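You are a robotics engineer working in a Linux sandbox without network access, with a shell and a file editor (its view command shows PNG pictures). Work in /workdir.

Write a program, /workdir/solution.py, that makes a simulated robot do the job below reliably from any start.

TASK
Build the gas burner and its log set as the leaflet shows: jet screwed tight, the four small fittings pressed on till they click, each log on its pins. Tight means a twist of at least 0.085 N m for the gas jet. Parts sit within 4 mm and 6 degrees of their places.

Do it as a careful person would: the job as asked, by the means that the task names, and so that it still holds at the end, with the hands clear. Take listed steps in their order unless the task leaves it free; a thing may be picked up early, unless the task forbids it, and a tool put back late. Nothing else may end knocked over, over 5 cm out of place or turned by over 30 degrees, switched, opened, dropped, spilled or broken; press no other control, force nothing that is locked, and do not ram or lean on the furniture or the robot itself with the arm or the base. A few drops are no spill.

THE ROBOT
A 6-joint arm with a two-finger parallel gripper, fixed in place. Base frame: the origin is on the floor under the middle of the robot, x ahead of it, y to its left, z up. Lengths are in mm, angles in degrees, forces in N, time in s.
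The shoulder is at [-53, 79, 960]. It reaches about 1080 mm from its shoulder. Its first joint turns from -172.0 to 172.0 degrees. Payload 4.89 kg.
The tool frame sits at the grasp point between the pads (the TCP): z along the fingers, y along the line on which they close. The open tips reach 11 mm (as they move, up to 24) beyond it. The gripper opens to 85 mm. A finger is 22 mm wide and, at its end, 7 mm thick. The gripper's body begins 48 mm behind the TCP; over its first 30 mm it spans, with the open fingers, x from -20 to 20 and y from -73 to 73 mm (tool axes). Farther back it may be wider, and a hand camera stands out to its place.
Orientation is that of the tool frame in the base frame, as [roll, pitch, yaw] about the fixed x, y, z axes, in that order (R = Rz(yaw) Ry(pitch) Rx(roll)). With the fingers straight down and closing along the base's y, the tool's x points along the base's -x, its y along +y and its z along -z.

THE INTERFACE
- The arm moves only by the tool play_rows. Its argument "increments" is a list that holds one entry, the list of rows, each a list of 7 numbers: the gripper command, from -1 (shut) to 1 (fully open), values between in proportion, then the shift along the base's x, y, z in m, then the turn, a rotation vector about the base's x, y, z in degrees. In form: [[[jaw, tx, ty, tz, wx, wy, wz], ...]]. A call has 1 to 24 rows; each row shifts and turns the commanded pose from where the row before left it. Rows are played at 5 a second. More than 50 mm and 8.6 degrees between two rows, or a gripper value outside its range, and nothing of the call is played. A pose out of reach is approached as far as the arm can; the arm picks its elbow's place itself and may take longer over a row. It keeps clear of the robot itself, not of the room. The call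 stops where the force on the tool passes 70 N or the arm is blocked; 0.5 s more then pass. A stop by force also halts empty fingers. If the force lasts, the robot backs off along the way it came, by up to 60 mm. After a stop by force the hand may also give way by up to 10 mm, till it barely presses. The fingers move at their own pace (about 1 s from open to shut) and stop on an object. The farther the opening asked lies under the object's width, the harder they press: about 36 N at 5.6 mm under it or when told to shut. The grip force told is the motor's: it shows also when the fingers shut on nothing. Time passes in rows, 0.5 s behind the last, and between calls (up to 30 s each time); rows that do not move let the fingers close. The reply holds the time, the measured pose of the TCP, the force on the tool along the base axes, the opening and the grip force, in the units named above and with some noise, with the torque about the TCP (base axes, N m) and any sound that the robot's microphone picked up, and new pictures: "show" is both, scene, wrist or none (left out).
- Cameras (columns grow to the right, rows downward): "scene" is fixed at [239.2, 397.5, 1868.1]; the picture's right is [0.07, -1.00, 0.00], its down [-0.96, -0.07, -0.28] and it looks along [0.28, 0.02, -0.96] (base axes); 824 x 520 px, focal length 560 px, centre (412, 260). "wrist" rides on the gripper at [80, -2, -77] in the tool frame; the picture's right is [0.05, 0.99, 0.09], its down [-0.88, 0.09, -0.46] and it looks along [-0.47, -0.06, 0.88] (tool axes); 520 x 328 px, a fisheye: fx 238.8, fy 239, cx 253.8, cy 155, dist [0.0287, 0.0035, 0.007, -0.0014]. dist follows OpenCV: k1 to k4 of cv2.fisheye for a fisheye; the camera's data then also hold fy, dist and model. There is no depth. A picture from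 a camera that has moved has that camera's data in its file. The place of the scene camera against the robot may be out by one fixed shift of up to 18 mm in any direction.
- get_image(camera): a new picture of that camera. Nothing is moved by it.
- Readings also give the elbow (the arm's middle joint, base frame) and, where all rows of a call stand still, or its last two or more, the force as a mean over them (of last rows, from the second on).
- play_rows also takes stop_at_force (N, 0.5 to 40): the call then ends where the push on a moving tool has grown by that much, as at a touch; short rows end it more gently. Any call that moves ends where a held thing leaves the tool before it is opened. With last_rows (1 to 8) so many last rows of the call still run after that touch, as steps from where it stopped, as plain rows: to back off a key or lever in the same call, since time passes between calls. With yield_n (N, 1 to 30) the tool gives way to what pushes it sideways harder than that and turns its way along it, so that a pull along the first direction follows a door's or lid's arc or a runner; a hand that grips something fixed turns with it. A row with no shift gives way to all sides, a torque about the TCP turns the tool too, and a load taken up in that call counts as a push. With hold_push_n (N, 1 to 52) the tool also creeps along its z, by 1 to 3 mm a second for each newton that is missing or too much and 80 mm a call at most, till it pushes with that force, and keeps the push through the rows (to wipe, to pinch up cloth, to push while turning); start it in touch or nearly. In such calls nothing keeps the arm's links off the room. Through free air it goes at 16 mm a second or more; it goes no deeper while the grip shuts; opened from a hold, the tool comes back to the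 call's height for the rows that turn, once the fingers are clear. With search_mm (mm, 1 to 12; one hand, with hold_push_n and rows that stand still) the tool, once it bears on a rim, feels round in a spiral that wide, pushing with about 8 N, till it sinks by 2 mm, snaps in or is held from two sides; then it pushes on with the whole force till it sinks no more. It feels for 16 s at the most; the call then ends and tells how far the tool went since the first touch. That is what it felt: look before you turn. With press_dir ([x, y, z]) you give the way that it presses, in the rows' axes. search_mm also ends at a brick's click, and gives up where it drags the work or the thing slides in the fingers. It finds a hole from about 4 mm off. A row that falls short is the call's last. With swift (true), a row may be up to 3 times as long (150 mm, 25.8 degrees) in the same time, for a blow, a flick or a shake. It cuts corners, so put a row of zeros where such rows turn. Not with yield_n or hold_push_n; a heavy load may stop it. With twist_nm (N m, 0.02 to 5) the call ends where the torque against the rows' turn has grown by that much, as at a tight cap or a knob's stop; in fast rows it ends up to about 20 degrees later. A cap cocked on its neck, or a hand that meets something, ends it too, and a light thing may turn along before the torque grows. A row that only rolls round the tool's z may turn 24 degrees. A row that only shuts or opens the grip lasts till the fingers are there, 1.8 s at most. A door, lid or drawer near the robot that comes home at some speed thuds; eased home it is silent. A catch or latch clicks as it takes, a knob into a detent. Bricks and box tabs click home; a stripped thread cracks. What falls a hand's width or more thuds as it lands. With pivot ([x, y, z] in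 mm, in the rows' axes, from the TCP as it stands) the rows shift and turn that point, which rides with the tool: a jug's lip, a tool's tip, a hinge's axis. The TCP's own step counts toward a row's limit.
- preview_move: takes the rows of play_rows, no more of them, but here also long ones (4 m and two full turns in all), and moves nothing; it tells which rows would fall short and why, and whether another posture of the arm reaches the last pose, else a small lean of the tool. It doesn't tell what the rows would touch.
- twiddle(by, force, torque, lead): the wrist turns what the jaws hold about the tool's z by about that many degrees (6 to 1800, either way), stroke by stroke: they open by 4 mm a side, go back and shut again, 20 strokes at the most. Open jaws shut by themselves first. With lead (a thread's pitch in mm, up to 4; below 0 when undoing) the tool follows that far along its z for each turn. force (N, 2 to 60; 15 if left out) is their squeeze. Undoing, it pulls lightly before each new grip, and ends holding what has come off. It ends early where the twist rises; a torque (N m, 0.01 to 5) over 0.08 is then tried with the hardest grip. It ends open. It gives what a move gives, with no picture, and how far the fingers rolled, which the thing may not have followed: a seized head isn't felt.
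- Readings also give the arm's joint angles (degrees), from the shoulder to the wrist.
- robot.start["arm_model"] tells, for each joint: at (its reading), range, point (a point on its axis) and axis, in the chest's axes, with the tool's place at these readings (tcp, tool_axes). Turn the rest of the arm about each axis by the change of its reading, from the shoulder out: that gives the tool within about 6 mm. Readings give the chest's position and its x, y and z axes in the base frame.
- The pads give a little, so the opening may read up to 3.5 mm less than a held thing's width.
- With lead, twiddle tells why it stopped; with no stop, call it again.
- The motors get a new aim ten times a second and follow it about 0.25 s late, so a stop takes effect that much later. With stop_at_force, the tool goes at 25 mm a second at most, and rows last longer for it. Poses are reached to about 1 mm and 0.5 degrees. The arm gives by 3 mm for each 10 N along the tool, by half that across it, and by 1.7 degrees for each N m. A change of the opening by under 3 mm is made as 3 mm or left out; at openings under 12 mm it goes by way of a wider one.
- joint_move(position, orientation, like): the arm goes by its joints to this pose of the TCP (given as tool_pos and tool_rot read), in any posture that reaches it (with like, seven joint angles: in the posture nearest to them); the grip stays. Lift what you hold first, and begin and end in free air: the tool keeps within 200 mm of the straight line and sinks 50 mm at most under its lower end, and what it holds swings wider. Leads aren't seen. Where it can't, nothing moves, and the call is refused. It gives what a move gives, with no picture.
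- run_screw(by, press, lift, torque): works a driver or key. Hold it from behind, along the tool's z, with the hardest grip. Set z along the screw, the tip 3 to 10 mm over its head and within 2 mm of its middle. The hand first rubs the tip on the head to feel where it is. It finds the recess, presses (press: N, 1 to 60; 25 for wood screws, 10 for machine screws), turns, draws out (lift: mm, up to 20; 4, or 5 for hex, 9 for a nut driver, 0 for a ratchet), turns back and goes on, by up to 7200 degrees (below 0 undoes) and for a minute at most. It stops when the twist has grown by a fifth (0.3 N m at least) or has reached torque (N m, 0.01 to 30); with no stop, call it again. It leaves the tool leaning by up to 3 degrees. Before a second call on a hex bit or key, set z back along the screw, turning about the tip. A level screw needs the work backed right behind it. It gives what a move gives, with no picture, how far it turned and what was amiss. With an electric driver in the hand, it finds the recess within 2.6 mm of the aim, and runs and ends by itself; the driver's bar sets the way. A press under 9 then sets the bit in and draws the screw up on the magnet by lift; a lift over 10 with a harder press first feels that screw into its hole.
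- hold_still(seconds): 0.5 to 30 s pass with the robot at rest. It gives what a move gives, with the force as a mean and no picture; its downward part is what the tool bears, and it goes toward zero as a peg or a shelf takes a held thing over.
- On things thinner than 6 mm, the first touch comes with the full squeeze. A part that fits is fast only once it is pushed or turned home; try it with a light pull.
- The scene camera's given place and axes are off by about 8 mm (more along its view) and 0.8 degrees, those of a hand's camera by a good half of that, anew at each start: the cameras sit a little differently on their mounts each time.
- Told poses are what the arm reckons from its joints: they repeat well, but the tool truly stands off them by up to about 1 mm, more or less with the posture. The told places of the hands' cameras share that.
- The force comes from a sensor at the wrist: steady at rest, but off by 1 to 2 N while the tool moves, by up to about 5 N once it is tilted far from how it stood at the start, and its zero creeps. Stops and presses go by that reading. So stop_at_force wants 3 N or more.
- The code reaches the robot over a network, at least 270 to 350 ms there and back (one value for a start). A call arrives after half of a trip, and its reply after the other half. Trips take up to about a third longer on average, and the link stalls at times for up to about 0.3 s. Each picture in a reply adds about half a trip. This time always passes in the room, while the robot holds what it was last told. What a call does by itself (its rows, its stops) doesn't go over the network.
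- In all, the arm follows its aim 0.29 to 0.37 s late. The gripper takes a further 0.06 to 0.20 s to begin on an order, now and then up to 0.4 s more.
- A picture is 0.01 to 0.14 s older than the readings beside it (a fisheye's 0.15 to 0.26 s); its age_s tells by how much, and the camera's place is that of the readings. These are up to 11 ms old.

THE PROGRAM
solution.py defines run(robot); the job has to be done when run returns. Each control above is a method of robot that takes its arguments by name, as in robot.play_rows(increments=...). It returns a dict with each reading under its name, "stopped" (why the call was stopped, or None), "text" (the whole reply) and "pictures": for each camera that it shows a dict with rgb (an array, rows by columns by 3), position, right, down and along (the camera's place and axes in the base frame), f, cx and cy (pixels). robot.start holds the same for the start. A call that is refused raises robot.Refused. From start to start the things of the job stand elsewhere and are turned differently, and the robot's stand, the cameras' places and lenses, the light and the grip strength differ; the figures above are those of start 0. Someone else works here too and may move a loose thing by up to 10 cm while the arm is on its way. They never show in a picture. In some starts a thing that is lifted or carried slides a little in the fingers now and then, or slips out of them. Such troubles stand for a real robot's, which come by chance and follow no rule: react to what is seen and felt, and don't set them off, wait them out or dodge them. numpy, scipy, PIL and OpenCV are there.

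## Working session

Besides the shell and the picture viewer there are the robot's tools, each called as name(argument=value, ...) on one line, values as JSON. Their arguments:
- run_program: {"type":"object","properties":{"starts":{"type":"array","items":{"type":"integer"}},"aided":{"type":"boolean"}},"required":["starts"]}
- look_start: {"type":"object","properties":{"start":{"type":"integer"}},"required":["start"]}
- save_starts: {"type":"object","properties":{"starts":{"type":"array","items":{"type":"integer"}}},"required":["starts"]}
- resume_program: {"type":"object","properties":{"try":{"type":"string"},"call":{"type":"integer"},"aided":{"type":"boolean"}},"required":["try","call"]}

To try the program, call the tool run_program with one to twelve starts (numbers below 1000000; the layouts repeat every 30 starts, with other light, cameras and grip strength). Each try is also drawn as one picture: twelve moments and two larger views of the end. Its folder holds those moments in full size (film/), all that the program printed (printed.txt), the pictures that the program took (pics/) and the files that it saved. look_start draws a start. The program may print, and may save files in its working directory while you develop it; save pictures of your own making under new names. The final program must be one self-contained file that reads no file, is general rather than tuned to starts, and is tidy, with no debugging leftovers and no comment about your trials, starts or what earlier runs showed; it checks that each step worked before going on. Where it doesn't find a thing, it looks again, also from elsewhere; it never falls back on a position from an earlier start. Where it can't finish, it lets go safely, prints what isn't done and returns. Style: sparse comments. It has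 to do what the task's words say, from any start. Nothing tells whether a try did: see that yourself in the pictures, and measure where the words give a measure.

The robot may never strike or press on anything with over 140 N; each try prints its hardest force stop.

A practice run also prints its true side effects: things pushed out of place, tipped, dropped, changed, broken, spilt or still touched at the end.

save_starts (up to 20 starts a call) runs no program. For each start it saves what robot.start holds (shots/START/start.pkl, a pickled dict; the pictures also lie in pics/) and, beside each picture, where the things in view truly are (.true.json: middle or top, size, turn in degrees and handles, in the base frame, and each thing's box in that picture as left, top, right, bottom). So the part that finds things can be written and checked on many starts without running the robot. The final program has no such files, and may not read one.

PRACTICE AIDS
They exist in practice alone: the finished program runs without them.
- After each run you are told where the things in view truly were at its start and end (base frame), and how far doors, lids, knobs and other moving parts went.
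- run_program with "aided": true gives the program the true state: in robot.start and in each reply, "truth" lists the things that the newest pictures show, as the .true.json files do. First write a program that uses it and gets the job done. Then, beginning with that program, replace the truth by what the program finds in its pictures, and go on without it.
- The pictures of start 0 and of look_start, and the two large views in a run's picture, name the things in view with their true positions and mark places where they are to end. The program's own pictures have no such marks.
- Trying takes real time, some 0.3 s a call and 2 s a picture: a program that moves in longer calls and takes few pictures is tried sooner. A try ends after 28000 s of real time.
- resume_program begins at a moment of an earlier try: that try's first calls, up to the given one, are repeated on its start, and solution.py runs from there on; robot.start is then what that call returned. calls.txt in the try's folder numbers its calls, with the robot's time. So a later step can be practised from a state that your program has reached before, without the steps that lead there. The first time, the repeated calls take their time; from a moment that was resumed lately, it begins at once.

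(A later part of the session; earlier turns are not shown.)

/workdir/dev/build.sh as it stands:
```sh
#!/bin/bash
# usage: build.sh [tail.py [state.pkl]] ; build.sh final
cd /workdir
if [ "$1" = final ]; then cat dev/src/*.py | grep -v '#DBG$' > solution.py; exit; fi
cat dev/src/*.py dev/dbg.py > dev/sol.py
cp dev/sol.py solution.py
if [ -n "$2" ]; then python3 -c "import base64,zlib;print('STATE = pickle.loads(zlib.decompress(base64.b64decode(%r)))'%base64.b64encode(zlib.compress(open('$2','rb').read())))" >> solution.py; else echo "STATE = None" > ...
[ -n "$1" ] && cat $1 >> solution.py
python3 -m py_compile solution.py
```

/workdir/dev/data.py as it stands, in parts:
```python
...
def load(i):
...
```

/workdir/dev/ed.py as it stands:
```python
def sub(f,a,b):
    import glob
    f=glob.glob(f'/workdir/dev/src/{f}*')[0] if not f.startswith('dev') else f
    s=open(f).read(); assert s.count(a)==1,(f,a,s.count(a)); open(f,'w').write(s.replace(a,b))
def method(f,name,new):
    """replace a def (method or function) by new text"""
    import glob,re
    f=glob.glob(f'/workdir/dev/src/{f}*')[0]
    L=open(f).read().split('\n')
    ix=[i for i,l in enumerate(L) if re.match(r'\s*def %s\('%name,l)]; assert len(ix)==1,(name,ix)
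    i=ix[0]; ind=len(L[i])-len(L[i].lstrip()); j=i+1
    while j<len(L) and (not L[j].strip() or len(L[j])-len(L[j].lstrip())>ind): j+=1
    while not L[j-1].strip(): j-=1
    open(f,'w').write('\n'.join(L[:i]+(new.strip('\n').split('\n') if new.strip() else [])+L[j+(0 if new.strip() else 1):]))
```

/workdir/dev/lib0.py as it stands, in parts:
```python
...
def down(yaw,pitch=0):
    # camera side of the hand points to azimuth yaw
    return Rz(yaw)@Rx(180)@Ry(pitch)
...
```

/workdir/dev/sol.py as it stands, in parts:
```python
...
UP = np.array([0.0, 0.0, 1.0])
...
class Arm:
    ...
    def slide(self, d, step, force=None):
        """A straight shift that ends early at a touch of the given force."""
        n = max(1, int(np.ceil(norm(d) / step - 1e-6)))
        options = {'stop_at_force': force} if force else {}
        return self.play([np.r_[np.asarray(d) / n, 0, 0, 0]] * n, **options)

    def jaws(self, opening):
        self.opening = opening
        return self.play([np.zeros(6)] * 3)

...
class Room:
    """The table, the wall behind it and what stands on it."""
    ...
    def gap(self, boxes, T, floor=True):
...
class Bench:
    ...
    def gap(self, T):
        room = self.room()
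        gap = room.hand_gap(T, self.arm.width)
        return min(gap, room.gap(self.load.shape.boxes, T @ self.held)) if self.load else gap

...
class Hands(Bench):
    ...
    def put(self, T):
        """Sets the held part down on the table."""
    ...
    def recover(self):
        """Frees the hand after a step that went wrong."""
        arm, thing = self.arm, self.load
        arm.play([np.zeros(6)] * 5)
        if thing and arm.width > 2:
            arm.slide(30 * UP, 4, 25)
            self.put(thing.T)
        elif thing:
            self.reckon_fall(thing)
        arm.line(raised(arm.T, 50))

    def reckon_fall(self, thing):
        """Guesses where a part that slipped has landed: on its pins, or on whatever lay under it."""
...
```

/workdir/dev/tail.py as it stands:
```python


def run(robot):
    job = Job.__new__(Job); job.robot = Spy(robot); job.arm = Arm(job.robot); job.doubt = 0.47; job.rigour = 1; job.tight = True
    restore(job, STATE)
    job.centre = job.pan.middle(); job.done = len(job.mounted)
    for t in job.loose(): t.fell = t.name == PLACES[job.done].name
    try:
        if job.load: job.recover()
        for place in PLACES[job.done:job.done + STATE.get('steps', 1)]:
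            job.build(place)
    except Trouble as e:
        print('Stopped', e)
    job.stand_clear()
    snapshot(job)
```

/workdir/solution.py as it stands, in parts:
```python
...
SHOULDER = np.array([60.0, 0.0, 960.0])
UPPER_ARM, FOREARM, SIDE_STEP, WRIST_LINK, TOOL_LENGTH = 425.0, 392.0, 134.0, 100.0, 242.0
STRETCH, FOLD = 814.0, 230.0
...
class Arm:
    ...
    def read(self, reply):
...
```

run_program(starts=[460,461,462,463,464,465,466,467,468,469,470,471], aided=true)

```text
start 460: the program ran to its end; ended at 1163 s after 531 calls; force stops 0; side effects: none; picture: runs/072_start460/film.png
truly, at the start (base frame, mm): burner bar middle [370.0, 830.0, 757.0], turned 59.0 degrees; grate bar middle [623.0, 268.0, 780.0], turned 55.0 degrees; grate bar middle [632.0, 412.0, 780.0], turned -27.0 degrees; oak log middle [276.0, 836.0, 766.0], turned -114.0 degrees; ash log middle [142.0, 882.0, 766.0], turned -155.0 degrees; birch log middle [801.0, 265.0, 753.0], turned -115.0 degrees; charred log middle [746.0, 512.0, 753.0], turned 121.0 degrees; birch log middle [903.0, 524.0, 753.0], turned -53.0 degrees; gas jet middle [730.0, 700.0, 751.0], turned -30.0 degrees; pilot hood middle [628.0, 693.0, 750.0], turned -23.0 degrees; spark electrode middle [504.0, 371.0, 750.0], turned -83.0 degrees; flame sensor middle [350.0, 503.0, 749.0], turned -158.0 degrees; igniter button middle [453.0, 405.0, 752.0], turned -121.0 degrees
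truly, at the end (base frame, mm): burner bar middle [507.0, 631.0, 787.0], turned -53.0 degrees; grate bar middle [556.0, 565.0, 796.0], turned -53.0 degrees; grate bar middle [460.0, 693.0, 796.0], turned 127.0 degrees; oak log middle [544.0, 655.0, 838.0], turned 127.0 degrees; ash log middle [471.0, 603.0, 838.0], turned 127.0 degrees; birch log middle [555.0, 566.0, 859.0], turned 12.0 degrees; charred log middle [508.0, 629.0, 859.0], turned -143.0 degrees; birch log middle [460.0, 692.0, 859.0], turned -118.0 degrees; pilot hood middle [374.0, 635.0, 780.0], turned -53.0 degrees; spark electrode middle [401.0, 599.0, 782.0], turned -56.0 degrees; flame sensor middle [428.0, 563.0, 784.0], turned -83.0 degrees; igniter button middle [491.0, 479.0, 772.0], turned -38.0 degrees; burner pan middle [494.0, 619.0, 766.0], turned -53.0 degrees; wooden rest middle [358.0, 819.0, 745.0], turned -24.0 degrees; leaflet middle [756.0, 847.0, 874.0], turned -35.0 degrees
gas jet: tightened with 0.30 N m
The burner and its log set are built.

start 461: the program ran to its end; ended at 1094 s after 468 calls; force stops 0; side effects: none; picture: runs/072_start461/film.png
truly, at the start (base frame, mm): burner bar middle [566.0, 397.0, 746.0], turned 29.0 degrees; grate bar middle [700.0, -93.0, 770.0], turned -60.0 degrees; grate bar middle [672.0, -183.0, 770.0], turned -53.0 degrees; oak log middle [598.0, 635.0, 756.0], turned -149.0 degrees; ash log middle [562.0, 505.0, 756.0], turned 28.0 degrees; birch log middle [998.0, -45.0, 743.0], turned -104.0 degrees; charred log middle [679.0, -309.0, 743.0], turned -44.0 degrees; birch log middle [849.0, -181.0, 743.0], turned -50.0 degrees; gas jet middle [795.0, 16.0, 741.0], turned 29.0 degrees; pilot hood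 middle [969.0, 118.0, 740.0], turned 106.0 degrees; spark electrode middle [678.0, -15.0, 740.0], turned 82.0 degrees; flame sensor middle [848.0, 105.0, 738.0], turned -37.0 degrees; igniter button middle [829.0, -9.0, 742.0], turned 117.0 degrees; wooden rest middle [597.0, 413.0, 735.0], turned -60.0 degrees; burner pan middle [648.0, 192.0, 756.0], turned -127.0 degrees
truly, at the end (base frame, mm): burner bar middle [665.0, 184.0, 776.0], turned -127.0 degrees; grate bar middle [711.0, 246.0, 786.0], turned 53.0 degrees; grate bar middle [615.0, 118.0, 786.0], turned 53.0 degrees; oak log middle [699.0, 155.0, 828.0], turned 53.0 degrees; ash log middle [627.0, 209.0, 828.0], turned 53.0 degrees; birch log middle [710.0, 245.0, 849.0], turned -12.0 degrees; charred log middle [662.0, 182.0, 849.0], turned -37.0 degrees; birch log middle [615.0, 119.0, 849.0], turned 118.0 degrees; pilot hood middle [631.0, 312.0, 769.0], turned 101.0 degrees; spark electrode middle [604.0, 276.0, 771.0], turned 144.0 degrees; flame sensor middle [576.0, 241.0, 773.0], turned 143.0 degrees; igniter button middle [513.0, 157.0, 762.0], turned 51.0 degrees; burner pan middle [649.0, 192.0, 756.0], turned -127.0 degrees; wooden rest middle [597.0, 413.0, 735.0], turned -60.0 degrees; leaflet middle [940.0, 392.0, 864.0], turned -72.0 degrees
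gas jet: tightened with 0.30 N m
The burner and its log set are built.

start 462: the program ran to its end; ended at 1226 s after 515 calls; force stops 0; side effects: none; picture: runs/072_start462/film.png
truly, at the start (base frame, mm): burner bar middle [431.0, 758.0, 753.0], turned 42.0 degrees; grate bar middle [892.0, 477.0, 777.0], turned -163.0 degrees; grate bar middle [685.0, 311.0, 777.0], turned 6.0 degrees; oak log middle [291.0, 705.0, 762.0], turned 55.0 degrees; ash log middle [274.0, 954.0, 762.0], turned -92.0 degrees; birch log middle [736.0, 395.0, 750.0], turned -53.0 degrees; charred log middle [823.0, 416.0, 750.0], turned -44.0 degrees; birch log middle [740.0, 211.0, 750.0], turned 37.0 degrees; gas jet middle [952.0, 338.0, 747.0], turned 59.0 degrees; pilot hood middle [656.0, 660.0, 747.0], turned 20.0 degrees; spark electrode middle [880.0, 272.0, 746.0], turned 29.0 degrees; flame sensor middle [869.0, 156.0, 745.0], turned 66.0 degrees; igniter button middle [548.0, 271.0, 748.0], turned -102.0 degrees; burner pan middle [515.0, 520.0, 763.0], turned -42.0 degrees; wooden rest middle [442.0, 745.0, 742.0], turned -41.0 degrees
truly, at the end (base frame, mm): burner bar middle [525.0, 535.0, 783.0], turned -41.0 degrees; grate bar middle [586.0, 480.0, 793.0], turned 138.0 degrees; grate bar middle [467.0, 586.0, 793.0], turned 138.0 degrees; oak log middle [556.0, 567.0, 834.0], turned 139.0 degrees; ash log middle [497.0, 500.0, 834.0], turned 139.0 degrees; birch log middle [467.0, 586.0, 856.0], turned -106.0 degrees; charred log middle [527.0, 534.0, 856.0], turned -132.0 degrees; birch log middle [585.0, 481.0, 856.0], turned -157.0 degrees; pilot hood middle [394.0, 512.0, 776.0], turned 145.0 degrees; spark electrode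 middle [427.0, 482.0, 778.0], turned -88.0 degrees; flame sensor middle [461.0, 452.0, 780.0], turned -87.0 degrees; igniter button middle [540.0, 382.0, 768.0], turned -126.0 degrees; burner pan middle [515.0, 520.0, 763.0], turned -42.0 degrees; wooden rest middle [442.0, 745.0, 742.0], turned -41.0 degrees; leaflet middle [770.0, 798.0, 870.0], turned -42.0 degrees
gas jet: tightened with 0.30 N m
The burner and its log set are built.

start 463: the program ran to its end; ended at 1051 s after 455 calls; force stops 0; side effects: none; picture: runs/072_start463/film.png
truly, at the start (base frame, mm): burner bar middle [414.0, 654.0, 746.0], turned 40.0 degrees; grate bar middle [826.0, 402.0, 770.0], turned 59.0 degrees; grate bar middle [685.0, 131.0, 770.0], turned -63.0 degrees; oak log middle [347.0, 740.0, 756.0], turned 41.0 degrees; ash log middle [259.0, 877.0, 756.0], turned -28.0 degrees; birch log middle [801.0, 221.0, 743.0], turned 148.0 degrees; charred log middle [721.0, 50.0, 743.0], turned -8.0 degrees; birch log middle [856.0, 261.0, 743.0], turned -50.0 degrees; gas jet middle [584.0, 152.0, 741.0], turned -81.0 degrees; pilot hood middle [703.0, 351.0, 740.0], turned 34.0 degrees; spark electrode middle [820.0, 72.0, 740.0], turned -14.0 degrees; flame sensor middle [446.0, 273.0, 738.0], turned -65.0 degrees; igniter button middle [615.0, 285.0, 742.0], turned 59.0 degrees; burner pan middle [521.0, 468.0, 756.0], turned -51.0 degrees
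truly, at the end (base frame, mm): burner bar middle [532.0, 482.0, 776.0], turned -51.0 degrees; grate bar middle [484.0, 541.0, 786.0], turned -51.0 degrees; grate bar middle [585.0, 418.0, 786.0], turned 129.0 degrees; oak log middle [569.0, 508.0, 828.0], turned 129.0 degrees; ash log middle [499.0, 451.0, 828.0], turned 129.0 degrees; birch log middle [485.0, 541.0, 849.0], turned -116.0 degrees; charred log middle [535.0, 479.0, 849.0], turned 39.0 degrees; birch log middle [583.0, 417.0, 849.0], turned -166.0 degrees; pilot hood middle [400.0, 480.0, 769.0], turned 145.0 degrees; spark electrode middle [428.0, 445.0, 771.0], turned -67.0 degrees; flame sensor middle [457.0, 410.0, 773.0], turned -80.0 degrees; igniter button middle [523.0, 328.0, 762.0], turned -95.0 degrees; burner pan middle [521.0, 468.0, 756.0], turned -51.0 degrees; wooden rest middle [430.0, 685.0, 735.0], turned -42.0 degrees; leaflet middle [697.0, 739.0, 864.0], turned -49.0 degrees
gas jet: tightened with 0.27 N m
The burner and its log set are built.

start 464: the program ran to its end; ended at 988 s after 435 calls; force stops 0; side effects: none; picture: runs/072_start464/film.png
truly, at the start (base frame, mm): burner bar middle [365.0, 673.0, 752.0], turned 44.0 degrees; grate bar middle [849.0, 483.0, 778.0], turned 22.0 degrees; grate bar middle [586.0, 253.0, 778.0], turned 11.0 degrees; oak log middle [162.0, 841.0, 764.0], turned 35.0 degrees; ash log middle [222.0, 719.0, 764.0], turned 57.0 degrees; birch log middle [700.0, 218.0, 751.0], turned 35.0 degrees; charred log middle [828.0, 187.0, 751.0], turned -150.0 degrees; birch log middle [787.0, 364.0, 751.0], turned -50.0 degrees; gas jet middle [594.0, 678.0, 749.0], turned -93.0 degrees; pilot hood middle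 [719.0, 447.0, 748.0], turned 105.0 degrees; spark electrode middle [655.0, 348.0, 748.0], turned 101.0 degrees; flame sensor middle [378.0, 438.0, 746.0], turned -77.0 degrees; igniter button middle [701.0, 519.0, 750.0], turned -31.0 degrees; burner pan middle [487.0, 533.0, 764.0], turned -47.0 degrees
truly, at the end (base frame, mm): burner bar middle [497.0, 547.0, 784.0], turned -47.0 degrees; grate bar middle [554.0, 487.0, 794.0], turned 133.0 degrees; grate bar middle [444.0, 603.0, 794.0], turned 133.0 degrees; oak log middle [532.0, 576.0, 836.0], turned -47.0 degrees; ash log middle [466.0, 513.0, 836.0], turned -47.0 degrees; birch log middle [554.0, 487.0, 857.0], turned 18.0 degrees; charred log middle [499.0, 545.0, 857.0], turned 43.0 degrees; birch log middle [444.0, 603.0, 857.0], turned 69.0 degrees; pilot hood middle [365.0, 535.0, 777.0], turned 163.0 degrees; spark electrode middle [396.0, 503.0, 779.0], turned -46.0 degrees; flame sensor middle [427.0, 470.0, 781.0], turned -76.0 degrees; igniter button middle [499.0, 394.0, 770.0], turned 134.0 degrees; burner pan middle [486.0, 533.0, 764.0], turned -47.0 degrees; wooden rest middle [340.0, 729.0, 743.0], turned -20.0 degrees; leaflet middle [729.0, 787.0, 872.0], turned -51.0 degrees
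gas jet: tightened with 0.28 N m
The burner and its log set are built.

start 465: the program ran to its end; ended at 1073 s after 482 calls; force stops 0; side effects: none; picture: runs/072_start465/film.png
truly, at the start (base frame, mm): burner bar middle [813.0, 68.0, 764.0], turned -24.0 degrees; grate bar middle [483.0, -315.0, 788.0], turned -113.0 degrees; grate bar middle [438.0, -394.0, 788.0], turned -123.0 degrees; oak log middle [942.0, 84.0, 773.0], turned -19.0 degrees; ash log middle [1004.0, 298.0, 773.0], turned -2.0 degrees; birch log middle [358.0, -540.0, 761.0], turned -114.0 degrees; charred log middle [638.0, -587.0, 761.0], turned 89.0 degrees; birch log middle [572.0, -419.0, 761.0], turned -129.0 degrees; gas jet middle [709.0, -366.0, 758.0], turned -4.0 degrees; pilot hood middle [627.0, -438.0, 758.0], turned -174.0 degrees; spark electrode middle [848.0, -221.0, 757.0], turned 97.0 degrees; flame sensor middle [750.0, -427.0, 756.0], turned -4.0 degrees; igniter button middle [513.0, -131.0, 759.0], turned 40.0 degrees; burner pan middle [713.0, -137.0, 774.0], turned -106.0 degrees
truly, at the end (base frame, mm): burner bar middle [731.0, -139.0, 794.0], turned -106.0 degrees; grate bar middle [752.0, -65.0, 804.0], turned -106.0 degrees; grate bar middle [708.0, -219.0, 804.0], turned -106.0 degrees; oak log middle [774.0, -154.0, 845.0], turned -106.0 degrees; ash log middle [686.0, -130.0, 845.0], turned -106.0 degrees; birch log middle [708.0, -218.0, 867.0], turned -41.0 degrees; charred log middle [730.0, -142.0, 867.0], turned 164.0 degrees; birch log middle [751.0, -66.0, 867.0], turned 9.0 degrees; pilot hood middle [652.0, -32.0, 787.0], turned 90.0 degrees; spark electrode middle [640.0, -75.0, 789.0], turned -100.0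 degrees; flame sensor middle [628.0, -119.0, 791.0], turned -165.0 degrees; igniter button middle [600.0, -220.0, 779.0], turned 161.0 degrees; burner pan middle [713.0, -137.0, 774.0], turned -106.0 degrees; wooden rest middle [816.0, 56.0, 753.0], turned -116.0 degrees; leaflet middle [1063.0, -250.0, 882.0], turned -123.0 degrees
gas jet: tightened with 0.26 N m
The burner and its log set are built.

start 466: the program ran to its end; ended at 1080 s after 494 calls; force stops 0; side effects: none; picture: runs/072_start466/film.png
truly, at the start (base frame, mm): burner bar middle [393.0, 725.0, 759.0], turned 38.0 degrees; grate bar middle [701.0, 342.0, 783.0], turned 117.0 degrees; grate bar middle [715.0, 283.0, 783.0], turned -58.0 degrees; oak log middle [397.0, 853.0, 768.0], turned 33.0 degrees; ash log middle [168.0, 814.0, 768.0], turned -157.0 degrees; birch log middle [848.0, 224.0, 756.0], turned -38.0 degrees; charred log middle [891.0, 531.0, 756.0], turned -15.0 degrees; birch log middle [869.0, 383.0, 756.0], turned -48.0 degrees; gas jet middle [596.0, 290.0, 753.0], turned 171.0 degrees; pilot hood middle [404.0, 404.0, 752.0], turned -40.0 degrees; spark electrode middle [769.0, 485.0, 752.0], turned 19.0 degrees; flame sensor middle [524.0, 295.0, 751.0], turned 131.0 degrees; igniter button middle [717.0, 200.0, 754.0], turned 39.0 degrees
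truly, at the end (base frame, mm): burner bar middle [548.0, 541.0, 789.0], turned -59.0 degrees; grate bar middle [509.0, 607.0, 799.0], turned 121.0 degrees; grate bar middle [592.0, 470.0, 799.0], turned 121.0 degrees; oak log middle [589.0, 562.0, 840.0], turned -59.0 degrees; ash log middle [512.0, 516.0, 840.0], turned -59.0 degrees; birch log middle [591.0, 471.0, 862.0], turned -174.0 degrees; charred log middle [550.0, 539.0, 862.0], turned -149.0 degrees; birch log middle [509.0, 607.0, 862.0], turned 56.0 degrees; pilot hood middle [417.0, 558.0, 782.0], turned 150.0 degrees; spark electrode middle [440.0, 519.0, 784.0], turned -43.0 degrees; flame sensor middle [464.0, 481.0, 786.0], turned -74.0 degrees; igniter button middle [518.0, 391.0, 774.0], turned -103.0 degrees; burner pan middle [535.0, 530.0, 769.0], turned -59.0 degrees; wooden rest middle [386.0, 744.0, 748.0], turned -57.0 degrees; leaflet middle [763.0, 851.0, 876.0], turned -48.0 degrees
gas jet: tightened with 0.25 N m
The burner and its log set are built.

start 467: the program ran to its end; ended at 1110 s after 494 calls; force stops 0; side effects: none; picture: runs/072_start467/film.png
truly, at the start (base frame, mm): burner bar middle [301.0, 605.0, 749.0], turned 69.0 degrees; grate bar middle [637.0, 267.0, 773.0], turned -34.0 degrees; grate bar middle [736.0, 278.0, 773.0], turned 138.0 degrees; oak log middle [170.0, 732.0, 758.0], turned -146.0 degrees; ash log middle [210.0, 580.0, 758.0], turned -118.0 degrees; birch log middle [858.0, 520.0, 746.0], turned -19.0 degrees; charred log middle [787.0, 91.0, 746.0], turned 134.0 degrees; birch log middle [864.0, 254.0, 746.0], turned 119.0 degrees; gas jet middle [742.0, 525.0, 743.0], turned 74.0 degrees; pilot hood middle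 [570.0, 284.0, 743.0], turned -50.0 degrees; spark electrode middle [599.0, 614.0, 742.0], turned 52.0 degrees; flame sensor middle [686.0, 414.0, 741.0], turned 9.0 degrees; igniter button middle [521.0, 279.0, 744.0], turned -105.0 degrees; wooden rest middle [302.0, 591.0, 738.0], turned -37.0 degrees; burner pan middle [483.0, 487.0, 759.0], turned -36.0 degrees
truly, at the end (base frame, mm): burner bar middle [492.0, 503.0, 779.0], turned -37.0 degrees; grate bar middle [430.0, 549.0, 789.0], turned 144.0 degrees; grate bar middle [558.0, 454.0, 789.0], turned 144.0 degrees; oak log middle [521.0, 538.0, 830.0], turned 144.0 degrees; ash log middle [467.0, 465.0, 830.0], turned -36.0 degrees; birch log middle [430.0, 549.0, 852.0], turned -102.0 degrees; charred log middle [495.0, 502.0, 852.0], turned 54.0 degrees; birch log middle [558.0, 455.0, 852.0], turned -151.0 degrees; pilot hood middle [364.0, 468.0, 772.0], turned 156.0 degrees; spark electrode middle [400.0, 442.0, 774.0], turned -97.0 degrees; flame sensor middle [436.0, 415.0, 776.0], turned -66.0 degrees; igniter button middle [520.0, 352.0, 765.0], turned -52.0 degrees; burner pan middle [483.0, 487.0, 759.0], turned -37.0 degrees; wooden rest middle [302.0, 591.0, 738.0], turned -37.0 degrees; leaflet middle [595.0, 823.0, 867.0], turned -46.0 degrees
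gas jet: tightened with 0.33 N m
The burner and its log set are built.

start 468: the program ran to its end; ended at 1061 s after 473 calls; force stops 0; side effects: none; picture: runs/072_start468/film.png
truly, at the start (base frame, mm): burner bar middle [252.0, 752.0, 749.0], turned 64.0 degrees; grate bar middle [559.0, 347.0, 773.0], turned -42.0 degrees; grate bar middle [21.0, 855.0, 773.0], turned -28.0 degrees; oak log middle [175.0, 797.0, 759.0], turned 57.0 degrees; ash log middle [784.0, 365.0, 759.0], turned 127.0 degrees; birch log middle [695.0, 267.0, 746.0], turned 123.0 degrees; charred log middle [838.0, 602.0, 746.0], turned 119.0 degrees; birch log middle [713.0, 654.0, 746.0], turned 39.0 degrees; gas jet middle [586.0, 499.0, 744.0], turned 100.0 degrees; pilot hood middle [316.0, 457.0, 743.0], turned 118.0 degrees; spark electrode middle [375.0, 416.0, 743.0], turned -116.0 degrees; flame sensor middle [515.0, 708.0, 741.0], turned 129.0 degrees; igniter button middle [490.0, 382.0, 745.0], turned 133.0 degrees; wooden rest middle [255.0, 767.0, 738.0], turned -35.0 degrees; burner pan middle [404.0, 602.0, 759.0], turned -36.0 degrees
truly, at the end (base frame, mm): burner bar middle [412.0, 619.0, 779.0], turned -36.0 degrees; grate bar middle [349.0, 664.0, 789.0], turned -36.0 degrees; grate bar middle [480.0, 570.0, 789.0], turned 144.0 degrees; oak log middle [440.0, 654.0, 831.0], turned 145.0 degrees; ash log middle [388.0, 580.0, 831.0], turned 144.0 degrees; birch log middle [479.0, 571.0, 852.0], turned -151.0 degrees; charred log middle [414.0, 617.0, 852.0], turned -126.0 degrees; birch log middle [351.0, 663.0, 852.0], turned 79.0 degrees; pilot hood middle [285.0, 582.0, 772.0], turned 159.0 degrees; spark electrode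 middle [321.0, 556.0, 774.0], turned -35.0 degrees; flame sensor middle [358.0, 529.0, 776.0], turned -67.0 degrees; igniter button middle [443.0, 468.0, 765.0], turned -55.0 degrees; burner pan middle [404.0, 602.0, 759.0], turned -36.0 degrees; wooden rest middle [255.0, 767.0, 738.0], turned -35.0 degrees; leaflet middle [529.0, 900.0, 867.0], turned -30.0 degrees
gas jet: tightened with 0.32 N m
The burner and its log set are built.

start 469: the program ran to its end; ended at 1076 s after 439 calls; force stops 0; side effects: none; picture: runs/072_start469/film.png
truly, at the start (base frame, mm): burner bar middle [337.0, 788.0, 761.0], turned 53.0 degrees; grate bar middle [662.0, 330.0, 784.0], turned -32.0 degrees; grate bar middle [807.0, 340.0, 784.0], turned -136.0 degrees; oak log middle [147.0, 861.0, 770.0], turned 60.0 degrees; ash log middle [247.0, 812.0, 770.0], turned -114.0 degrees; birch log middle [719.0, 229.0, 757.0], turned 70.0 degrees; charred log middle [751.0, 583.0, 757.0], turned 21.0 degrees; birch log middle [829.0, 397.0, 757.0], turned -46.0 degrees; gas jet middle [570.0, 275.0, 755.0], turned -17.0 degrees; pilot hood middle [536.0, 367.0, 754.0], turned 24.0 degrees; spark electrode middle [604.0, 355.0, 754.0], turned 126.0 degrees; flame sensor middle [472.0, 401.0, 752.0], turned -61.0 degrees; igniter button middle [788.0, 223.0, 756.0], turned 44.0 degrees; burner pan middle [484.0, 616.0, 770.0], turned -45.0 degrees
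truly, at the end (base frame, mm): burner bar middle [494.0, 631.0, 790.0], turned -45.0 degrees; grate bar middle [439.0, 685.0, 800.0], turned 135.0 degrees; grate bar middle [553.0, 572.0, 800.0], turned 135.0 degrees; oak log middle [527.0, 661.0, 842.0], turned 135.0 degrees; ash log middle [464.0, 596.0, 842.0], turned 135.0 degrees; birch log middle [552.0, 573.0, 863.0], turned 20.0 degrees; charred log middle [496.0, 629.0, 863.0], turned -135.0 degrees; birch log middle [440.0, 684.0, 863.0], turned 70.0 degrees; pilot hood middle [362.0, 614.0, 783.0], turned 164.0 degrees; spark electrode middle [394.0, 583.0, 785.0], turned -45.0 degrees; flame sensor middle [426.0, 551.0, 787.0], turned -75.0 degrees; igniter button middle [501.0, 477.0, 776.0], turned 103.0 degrees; burner pan middle [484.0, 616.0, 770.0], turned -45.0 degrees; wooden rest middle [368.0, 804.0, 749.0], turned -40.0 degrees; leaflet middle [708.0, 881.0, 878.0], turned -47.0 degrees
gas jet: tightened with 0.22 N m
The burner and its log set are built.

start 470: the program ran to its end; ended at 1258 s after 507 calls; force stops 0; side effects: none; picture: runs/072_start470/film.png
truly, at the start (base frame, mm): burner bar middle [351.0, 685.0, 761.0], turned 48.0 degrees; grate bar middle [646.0, 249.0, 784.0], turned 54.0 degrees; grate bar middle [293.0, 874.0, 784.0], turned -16.0 degrees; oak log middle [306.0, 732.0, 770.0], turned 44.0 degrees; ash log middle [763.0, 375.0, 770.0], turned 49.0 degrees; birch log middle [787.0, 152.0, 757.0], turned -7.0 degrees; charred log middle [968.0, 304.0, 757.0], turned -160.0 degrees; birch log middle [720.0, 592.0, 757.0], turned 132.0 degrees; gas jet middle [888.0, 408.0, 755.0], turned -10.0 degrees; pilot hood middle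 [387.0, 460.0, 754.0], turned -98.0 degrees; spark electrode middle [830.0, 279.0, 754.0], turned -45.0 degrees; flame sensor middle [993.0, 482.0, 753.0], turned 114.0 degrees; igniter button middle [661.0, 338.0, 756.0], turned 137.0 degrees
truly, at the end (base frame, mm): burner bar middle [532.0, 558.0, 791.0], turned -45.0 degrees; grate bar middle [478.0, 614.0, 800.0], turned -45.0 degrees; grate bar middle [590.0, 500.0, 800.0], turned -45.0 degrees; oak log middle [566.0, 588.0, 842.0], turned 135.0 degrees; ash log middle [502.0, 525.0, 842.0], turned -45.0 degrees; birch log middle [589.0, 500.0, 863.0], turned 20.0 degrees; charred log middle [534.0, 557.0, 863.0], turned 45.0 degrees; birch log middle [478.0, 612.0, 863.0], turned -110.0 degrees; pilot hood middle [400.0, 544.0, 784.0], turned 149.0 degrees; spark electrode middle [432.0, 512.0, 786.0], turned -46.0 degrees; flame sensor middle [464.0, 480.0, 788.0], turned -60.0 degrees; igniter button middle [537.0, 406.0, 776.0], turned 122.0 degrees; burner pan middle [522.0, 545.0, 770.0], turned -45.0 degrees; wooden rest middle [347.0, 682.0, 749.0], turned -45.0 degrees; leaflet middle [727.0, 843.0, 878.0], turned -43.0 degrees
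gas jet: tightened with 0.24 N m
The burner and its log set are built.

start 471: the program ran to its end; ended at 1299 s after 576 calls; force stops 0; side effects: none; picture: runs/072_start471/film.png
truly, at the start (base frame, mm): burner bar middle [418.0, 620.0, 745.0], turned 42.0 degrees; grate bar middle [684.0, 111.0, 770.0], turned 108.0 degrees; grate bar middle [772.0, 12.0, 770.0], turned 100.0 degrees; oak log middle [353.0, 703.0, 756.0], turned 23.0 degrees; ash log middle [321.0, 893.0, 756.0], turned -13.0 degrees; birch log middle [862.0, 346.0, 743.0], turned -123.0 degrees; charred log middle [774.0, 288.0, 743.0], turned 106.0 degrees; birch log middle [724.0, 618.0, 743.0], turned 168.0 degrees; gas jet middle [827.0, 148.0, 741.0], turned 23.0 degrees; pilot hood middle [981.0, 257.0, 740.0], turned 8.0 degrees; spark electrode middle [879.0, 228.0, 740.0], turned 137.0 degrees; flame sensor middle [866.0, 425.0, 738.0], turned 27.0 degrees; igniter button middle [721.0, 531.0, 742.0], turned 50.0 degrees; burner pan middle [560.0, 458.0, 756.0], turned -59.0 degrees
truly, at the end (base frame, mm): burner bar middle [573.0, 469.0, 776.0], turned -59.0 degrees; grate bar middle [534.0, 535.0, 786.0], turned 121.0 degrees; grate bar middle [617.0, 398.0, 786.0], turned 121.0 degrees; oak log middle [614.0, 490.0, 828.0], turned 121.0 degrees; ash log middle [537.0, 444.0, 828.0], turned 121.0 degrees; birch log middle [616.0, 399.0, 849.0], turned 6.0 degrees; charred log middle [575.0, 467.0, 849.0], turned -149.0 degrees; birch log middle [535.0, 535.0, 849.0], turned 56.0 degrees; pilot hood middle [442.0, 486.0, 769.0], turned 151.0 degrees; spark electrode middle [465.0, 447.0, 771.0], turned -59.0 degrees; flame sensor middle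 [488.0, 409.0, 773.0], turned -78.0 degrees; igniter button middle [543.0, 319.0, 762.0], turned 94.0 degrees; burner pan middle [560.0, 458.0, 756.0], turned -59.0 degrees; wooden rest middle [411.0, 643.0, 735.0], turned -70.0 degrees
gas jet: tightened with 0.23 N m
ash log: the part slipped out of the fingers
charred log: the part slipped out of the fingers
The burner and its log set are built.
```

```bash
cd /workdir && cp -r dev/src dev/bak/15; dev/sum.sh 072
```

```text
== 072_start460 f gax2 f bu pi sp fl ig gr.52 gr as (reg@436 0.58) oa RAKE@451 bi bi ch JUDGE ok 2.14
== 072_start461 (meas@44 0.51) ga f bu f pi sp f fl ig gr gr as oa bi bi ch JUDGE ok 1.53
== 072_start462 f ga bu pix2 f sp f fl ig gr f gr as oa bi bi ch JUDGE ok 1.41
== 072_start463 ga bu pi f sp fl ig gr gr as oa bi bi ch JUDGE ok 1.65
== 072_start464 ga bu pi sp fl ig gr gr as oa.71 bi bi ch JUDGE ok 1.88
== 072_start465 ga bu pi sp f fl ig gr gr as oa bi bi ch JUDGE ok 1.70
== 072_start466 ga bu pi f spx2 fl (spot@262 0.34) ig gr gr (meas@375 0.48) as oa bi bi ch JUDGE ok 0.94
== 072_start467 ga bu pi f sp f fl ig gr gr as oa bi bi ch JUDGE ok 2.20
== 072_start468 ga f bu pi sp fl ig gr gr as oa bi bi RAKE@442 ch JUDGE ok 2.14
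== 072_start469 ga f bu pi sp fl ig gr gr as (reg@353 0.64) oa bi bi ch JUDGE ok 2.01
== 072_start470 f ga f bu pi sp RAKE@210 (spot@218 0.31) RAKE@229 f fl ig gr gr as oa bi bi ch JUDGE ok 2.08
== 072_start471 ga f bu pi sp f fl ig gr gr f
   [385 ash log SLIP] (meas@389 0.1) f as oa bi bi
   [537 charred log SLIP] ch JUDGE ok 1.52
```

```bash
cd /workdir && grep -E '^\[(26[0-9]|27[0-2]) ' runs/072_start466/notes.txt | cut -c1-140; grep -E '^\[(37[5-9]|38[0-9]|39[0-9]|40[0-9]) ' runs/072_start471/notes.txt | cut -c1-190
```

```text
[260 613s cpu49] register [ 0.38 -0.22  0.27] [ 0.    0.   -0.03] 0.90
[260 613s cpu49] check flame sensor [ 0.02 -0.13 -0.09] [0.14 0.17 0.03] 1.00 off [-0.1 -0.7 -0.1] yaw -74.0 tilt 0
[260 613s cpu49] snapshot 
[262 620s cpu51] spot igniter button 0.34 off [62.4 30.6  0.1] yaw 32.0 tilt 0
[269 639s cpu52] spot igniter button 1.02 off [-0.4 -0.4  0.1] yaw 32.0 tilt 0
[271 643s cpu52] spot igniter button 1.14 off [-0.4  0.2  0.1] yaw 32.0 tilt 0
[271 643s cpu54] plan igniter button 0.00 [ -0. 493. 770.   0.  90. 151.] [ 28. 487. 795.  -0.  90. -48.]
[376 878s cpu61] last look 0.75 [ 0.3   0.23 -0.01] off [ 0.3  0.4 -0.4] yaw -13.0 tilt 0
[384 892s cpu61] gripped 42.00 [ 0.1  0.2 -0.1] [0.16 0.51 0.56]
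[385 894s cpu61]    > play_rows stopped in row 4: the held thing left the tool; the commanded pose is now the measured one {} [0.4, 1.3, 3.8] 6.60
[385 894s cpu61] TROUBLE ash log the part slipped out of the fingers
[389 900s cpu63] measure 100 [ 0.04  0.72 -0.02] [ 0.53  0.39 -1.27] 0.10 off [-0.7 -2.  27.6] yaw -13.0 tilt 10
[393 909s cpu63]    > play_rows stopped in row 2: TOUCH {} [0.2, -1.2, 0.8] 6.60
[393 909s cpu63] put 29.44 [ 0.2 -1.2  0.8]
[398 920s cpu64] spot ash log 1.04 off [-0.8  0.4 -0.4] yaw -13.0 tilt 0
[400 922s cpu64] spot ash log 0.88 off [-0.6  0.4 -0.4] yaw -13.0 tilt 0
[400 922s cpu65] fetch ash log 8 3.01 [ 65. 787. 760.  10.  88.  78.] [674.7  153.63 731.05]
[403 930s cpu65] last look 0.82 [ 0.57 -0.43 -0.  ] off [-0.  -0.  -0.4] yaw -13.0 tilt 0
[409 941s cpu65] gripped 42.00 [ 0.2 -0.5  0.4] [-0.24  0.21  0.46]
```

```bash
cd /workdir && PYTHONPATH=dev python3 - <<'P'
from ed import *
sub('08','''        if thing and arm.width > 2:
            arm.slide(30 * UP, 4, 25)
            self.put(thing.T)
        elif thing:
            self.reckon_fall(thing)
''','''        if thing and arm.width > 2 and (arm.holding or self.gap(arm.T) >= Room.FAR):
            arm.slide(30 * UP, 4, 25)
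            self.put(thing.T)
        elif thing:
            # The fingers may have shut on the top of a part that has come down.
            arm.jaws(arm.width + 10 if arm.width > 2 else 0)
            self.reckon_fall(thing)
''')
import pickle
s=pickle.load(open('runs/072_start471/k0389_measure.pkl','rb')); s.pop('picture'); s['calls']=385; pickle.dump(s,open('/tmp/st.pkl','wb'))
P
dev/build.sh dev/tail.py /tmp/st.pkl
```

```text
(no output)
```

resume_program(try="072_start471", call=385, aided=true)

```text
start 471: the program ran to its end; ended at 1070 s after 73 calls; force stops 0; side effects: none; picture: runs/073_start471/film.png
truly, at the start (base frame, mm): burner bar middle [418.0, 620.0, 745.0], turned 42.0 degrees; grate bar middle [684.0, 111.0, 770.0], turned 108.0 degrees; grate bar middle [772.0, 12.0, 770.0], turned 100.0 degrees; oak log middle [353.0, 703.0, 756.0], turned 23.0 degrees; ash log middle [321.0, 893.0, 756.0], turned -13.0 degrees; birch log middle [862.0, 346.0, 743.0], turned -123.0 degrees; charred log middle [774.0, 288.0, 743.0], turned 106.0 degrees; birch log middle [724.0, 618.0, 743.0], turned 168.0 degrees; gas jet middle [827.0, 148.0, 741.0], turned 23.0 degrees; pilot hood middle [981.0, 257.0, 740.0], turned 8.0 degrees; spark electrode middle [879.0, 228.0, 740.0], turned 137.0 degrees; flame sensor middle [866.0, 425.0, 738.0], turned 27.0 degrees; igniter button middle [721.0, 531.0, 742.0], turned 50.0 degrees; burner pan middle [560.0, 458.0, 756.0], turned -59.0 degrees
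truly, at the end (base frame, mm): burner bar middle [573.0, 469.0, 776.0], turned -59.0 degrees; grate bar middle [534.0, 535.0, 786.0], turned 121.0 degrees; grate bar middle [616.0, 398.0, 786.0], turned 121.0 degrees; oak log middle [353.0, 703.0, 756.0], turned 23.0 degrees; ash log middle [536.0, 443.0, 828.0], turned -59.0 degrees; birch log middle [862.0, 346.0, 743.0], turned -123.0 degrees; charred log middle [774.0, 288.0, 743.0], turned 106.0 degrees; birch log middle [724.0, 618.0, 743.0], turned 168.0 degrees; pilot hood middle [442.0, 486.0, 769.0], turned 151.0 degrees; spark electrode middle [465.0, 447.0, 771.0], turned -59.0 degrees; flame sensor middle [488.0, 409.0, 773.0], turned -78.0 degrees; igniter button middle [543.0, 319.0, 762.0], turned 94.0 degrees; burner pan middle [560.0, 458.0, 756.0], turned -59.0 degrees; wooden rest middle [411.0, 643.0, 735.0], turned -70.0 degrees
```

```bash
cd /workdir && dev/sum.sh 073; head -n 6 runs/073_start471/notes.txt | cut -c1-170; dev/build.sh
```

```text
== 073_start471 f as
[397 925s cpu11] spot ash log 1.05 off [-0.2  0.7 -1.2] yaw -13.0 tilt 0
[397 925s cpu11] fetch ash log 8 3.01 [ 65. 786. 760.  10.  88.  78.] [674.7  153.63 731.05]
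[400 941s cpu11] last look 0.80 [ 0.81 -0.58  0.01] off [ 0.6  0.2 -1.2] yaw -13.0 tilt 0
[405 950s cpu11] gripped 42.00 [ 0.5 -0.1  0.9] [-0.17  0.26  0.15]
[406 952s cpu11] lifted 42.00 [ 0.  -0.2 -1.9] [0.02 0.   0.  ]
[409 963s cpu12] measure 4 [ 0.04  0.23 -0.4 ] [-0.04  0.45 -0.08] 0.64 off [0.4 0.7 0.1] yaw 90.0 tilt 1
```

```bash
cd /workdir && cp -r dev/src dev/bak/16 && dev/build.sh final && python3 -m py_compile solution.py && wc solution.py && awk 'length>120{print FILENAME": "FNR}' solution.py; grep -n -E 'DBG|note\(|draw\(|keep\(|snapshot|Spy|judge|truth|open\(|pickle|imwrite|sleep' solution.py; python3 -m pyflakes solution.py 2>&1 | head; python3 - <<'P'
import ast,re,builtins,symtable
src=open('solution.py').read(); tree=ast.parse(src)
names=[n.name for n in ast.walk(tree) if isinstance(n,(ast.FunctionDef,ast.ClassDef))]
for n in tree.body:
    if isinstance(n,ast.Assign):
        names+=[x.id for t in n.targets for x in ast.walk(t) if isinstance(x,ast.Name)]
print('unused',[n for n in names if len(re.findall(r'\b'+n+r'\b',src))<2])
g={}; exec(src,g)
def walk(t):
    for s in t.get_symbols():
        if s.is_global() and s.get_name() not in g and not hasattr(builtins,s.get_name()): print('undefined',t.get_name(),s.get_name())
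        if t.get_type()=='function' and s.is_local() and not s.is_referenced() and s.get_name() not in('_','self') and not any(s.get_name() in free(c) for c in t.get_children()): print('unused local',t.get_name(),s.get_name())
    for c in t.get_children(): walk(c)
def free(t): return {s.get_name() for s in t.get_symbols() if s.is_free()}
walk(symtable.symtable(src,'s','exec'))
print([i+1 for i,l in enumerate(src.split('\n')) if l!=l.rstrip()], '\n\n\n\n' in src)
P
grep -n '#' solution.py | grep -v '# -----'; tail -n 32 solution.py
```

```text
 1800 10861 84141 solution.py
python3.13: No module named pyflakes
unused ['run', 'UPPER_ARM', 'FOREARM']
undefined top x
undefined top y
undefined top z
undefined top s
undefined top a
undefined top name
undefined top tip
unused local holds points
unused local bevelled inward
unused local lathe at
unused local lathe angles
unused local log_shape r
unused local log_shape axis
unused local log_shape top
unused local log_shape angles
unused local hand_boxes half
unused local hand_boxes inner
unused local hand_boxes outer
unused local hand_boxes back
unused local hand_boxes front
unused local fit_outline k
unused local __init__ pan
unused local __init__ views
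unused local __init__ zone
unused local disc centre
unused local disc radius
unused local __init__ palette
unused local genexpr .0
unused local patches palette
unused local patches others
unused local lambda z
unused local settle nudges
unused local genexpr .0
unused local play jaw
unused local genexpr .0
unused local genexpr .0
unused local genexpr .0
unused local genexpr .0
unused local genexpr .0
unused local genexpr .0
unused local room without
unused local scenery without
unused local route height
unused local route radius
unused local genexpr .0
unused local genexpr .0
unused local search side
unused local genexpr .0
unused local close_views end
unused local genexpr .0
unused local ways tab
unused local stages move
unused local genexpr .0
unused local genexpr .0
unused local seats loose
unused local genexpr .0
unused local genexpr .0
unused local genexpr .0
unused local press top
unused local genexpr .0
[] False
505:# Mean and spread of log brightness against the table, and of log red/green and green/blue against the pan.
549:            # The table top is smooth, bark is not.
604:# Allowance for the parts whose colour is close to the table's.
606:# The ways in which a part may lie, the usual one first.
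754:    # A glint may pass for an edge, so a poor fit is begun anew from round about.
774:            # Upside down a part has the same outline, and is told only by its bore.
790:# Postures of which the arm has fallen short.
995:# Width between the pads, the point to hold, and how far below it the fingertips may reach.
1060:            # The fingertips must not reach far past the foot of a part that is to be stood up.
1152:# Radius of each arc from which the table is surveyed, and the side to which the camera is turned on it.
1385:# A part's place in the pan's frame, and how far above it the part is clear of its pins.
1400:# Shifts and turns, in the tool's axes, by which a part may have slid between the pads.
1461:            # The fingers may have shut on the top of a part that has come down.
1516:        # A part that has rolled over is turned back by no more than 55 degrees at a time.
1618:# The fingers' opening, and the height on a fitting at which their tips bear when they press it on.
1620:# Offsets along and across the pads at which a part is tried; before each zero it is aligned anew.
                    raise Trouble('it is not on its place')
                if not self.tight or place.name in PRESS and not self.clicked():
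                    raise Trouble('it is not fast yet')
                self.done += 1
                return
            except (Trouble, ValueError, self.robot.Refused) as trouble:
                print(f'{place.name}: {trouble}')
        raise Trouble(f'the {place.name} could not be mounted')

    def stand_clear(self):
        """Sets down what is still in the hand and lifts the hand away."""
        arm = self.arm
        if self.load:
            with suppress(Trouble):
                self.recover()
        arm.holding = 0
        if self.load:
            arm.slide((self.table.height - arm.T[2, 3]) * UP, 4, 5)
            self.release()
        arm.line(raised(arm.T, max(0, SHOULDER[2] + 60 - arm.T[2, 3])))


def run(robot):
    job = Job(robot)
    try:
        job.survey()
        for place in PLACES:
            job.build(place)
        print('The burner and its log set are built.')
    except Exception as trouble:
        print(f'Stopped: {trouble}. Not done:', ', '.join(place.name for place in PLACES[job.done:]))
    job.stand_clear()
```

```bash
cd /workdir && grep -l 'UPPER_ARM\|FOREARM' dev/*.py | tr '\n' ' '; PYTHONPATH=dev python3 - <<'P'
from ed import *
sub('05',"UPPER_ARM, FOREARM, SIDE_STEP, WRIST_LINK, TOOL_LENGTH = 425.0, 392.0, 134.0, 100.0, 242.0","SIDE_STEP, WRIST_LINK, TOOL_LENGTH = 134.0, 100.0, 242.0")
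P
dev/build.sh final && python3 -m py_compile solution.py && md5sum solution.py
```

```text
dev/sol.py 265a4b318199cf0a6543cd9050eac6de  solution.py
```

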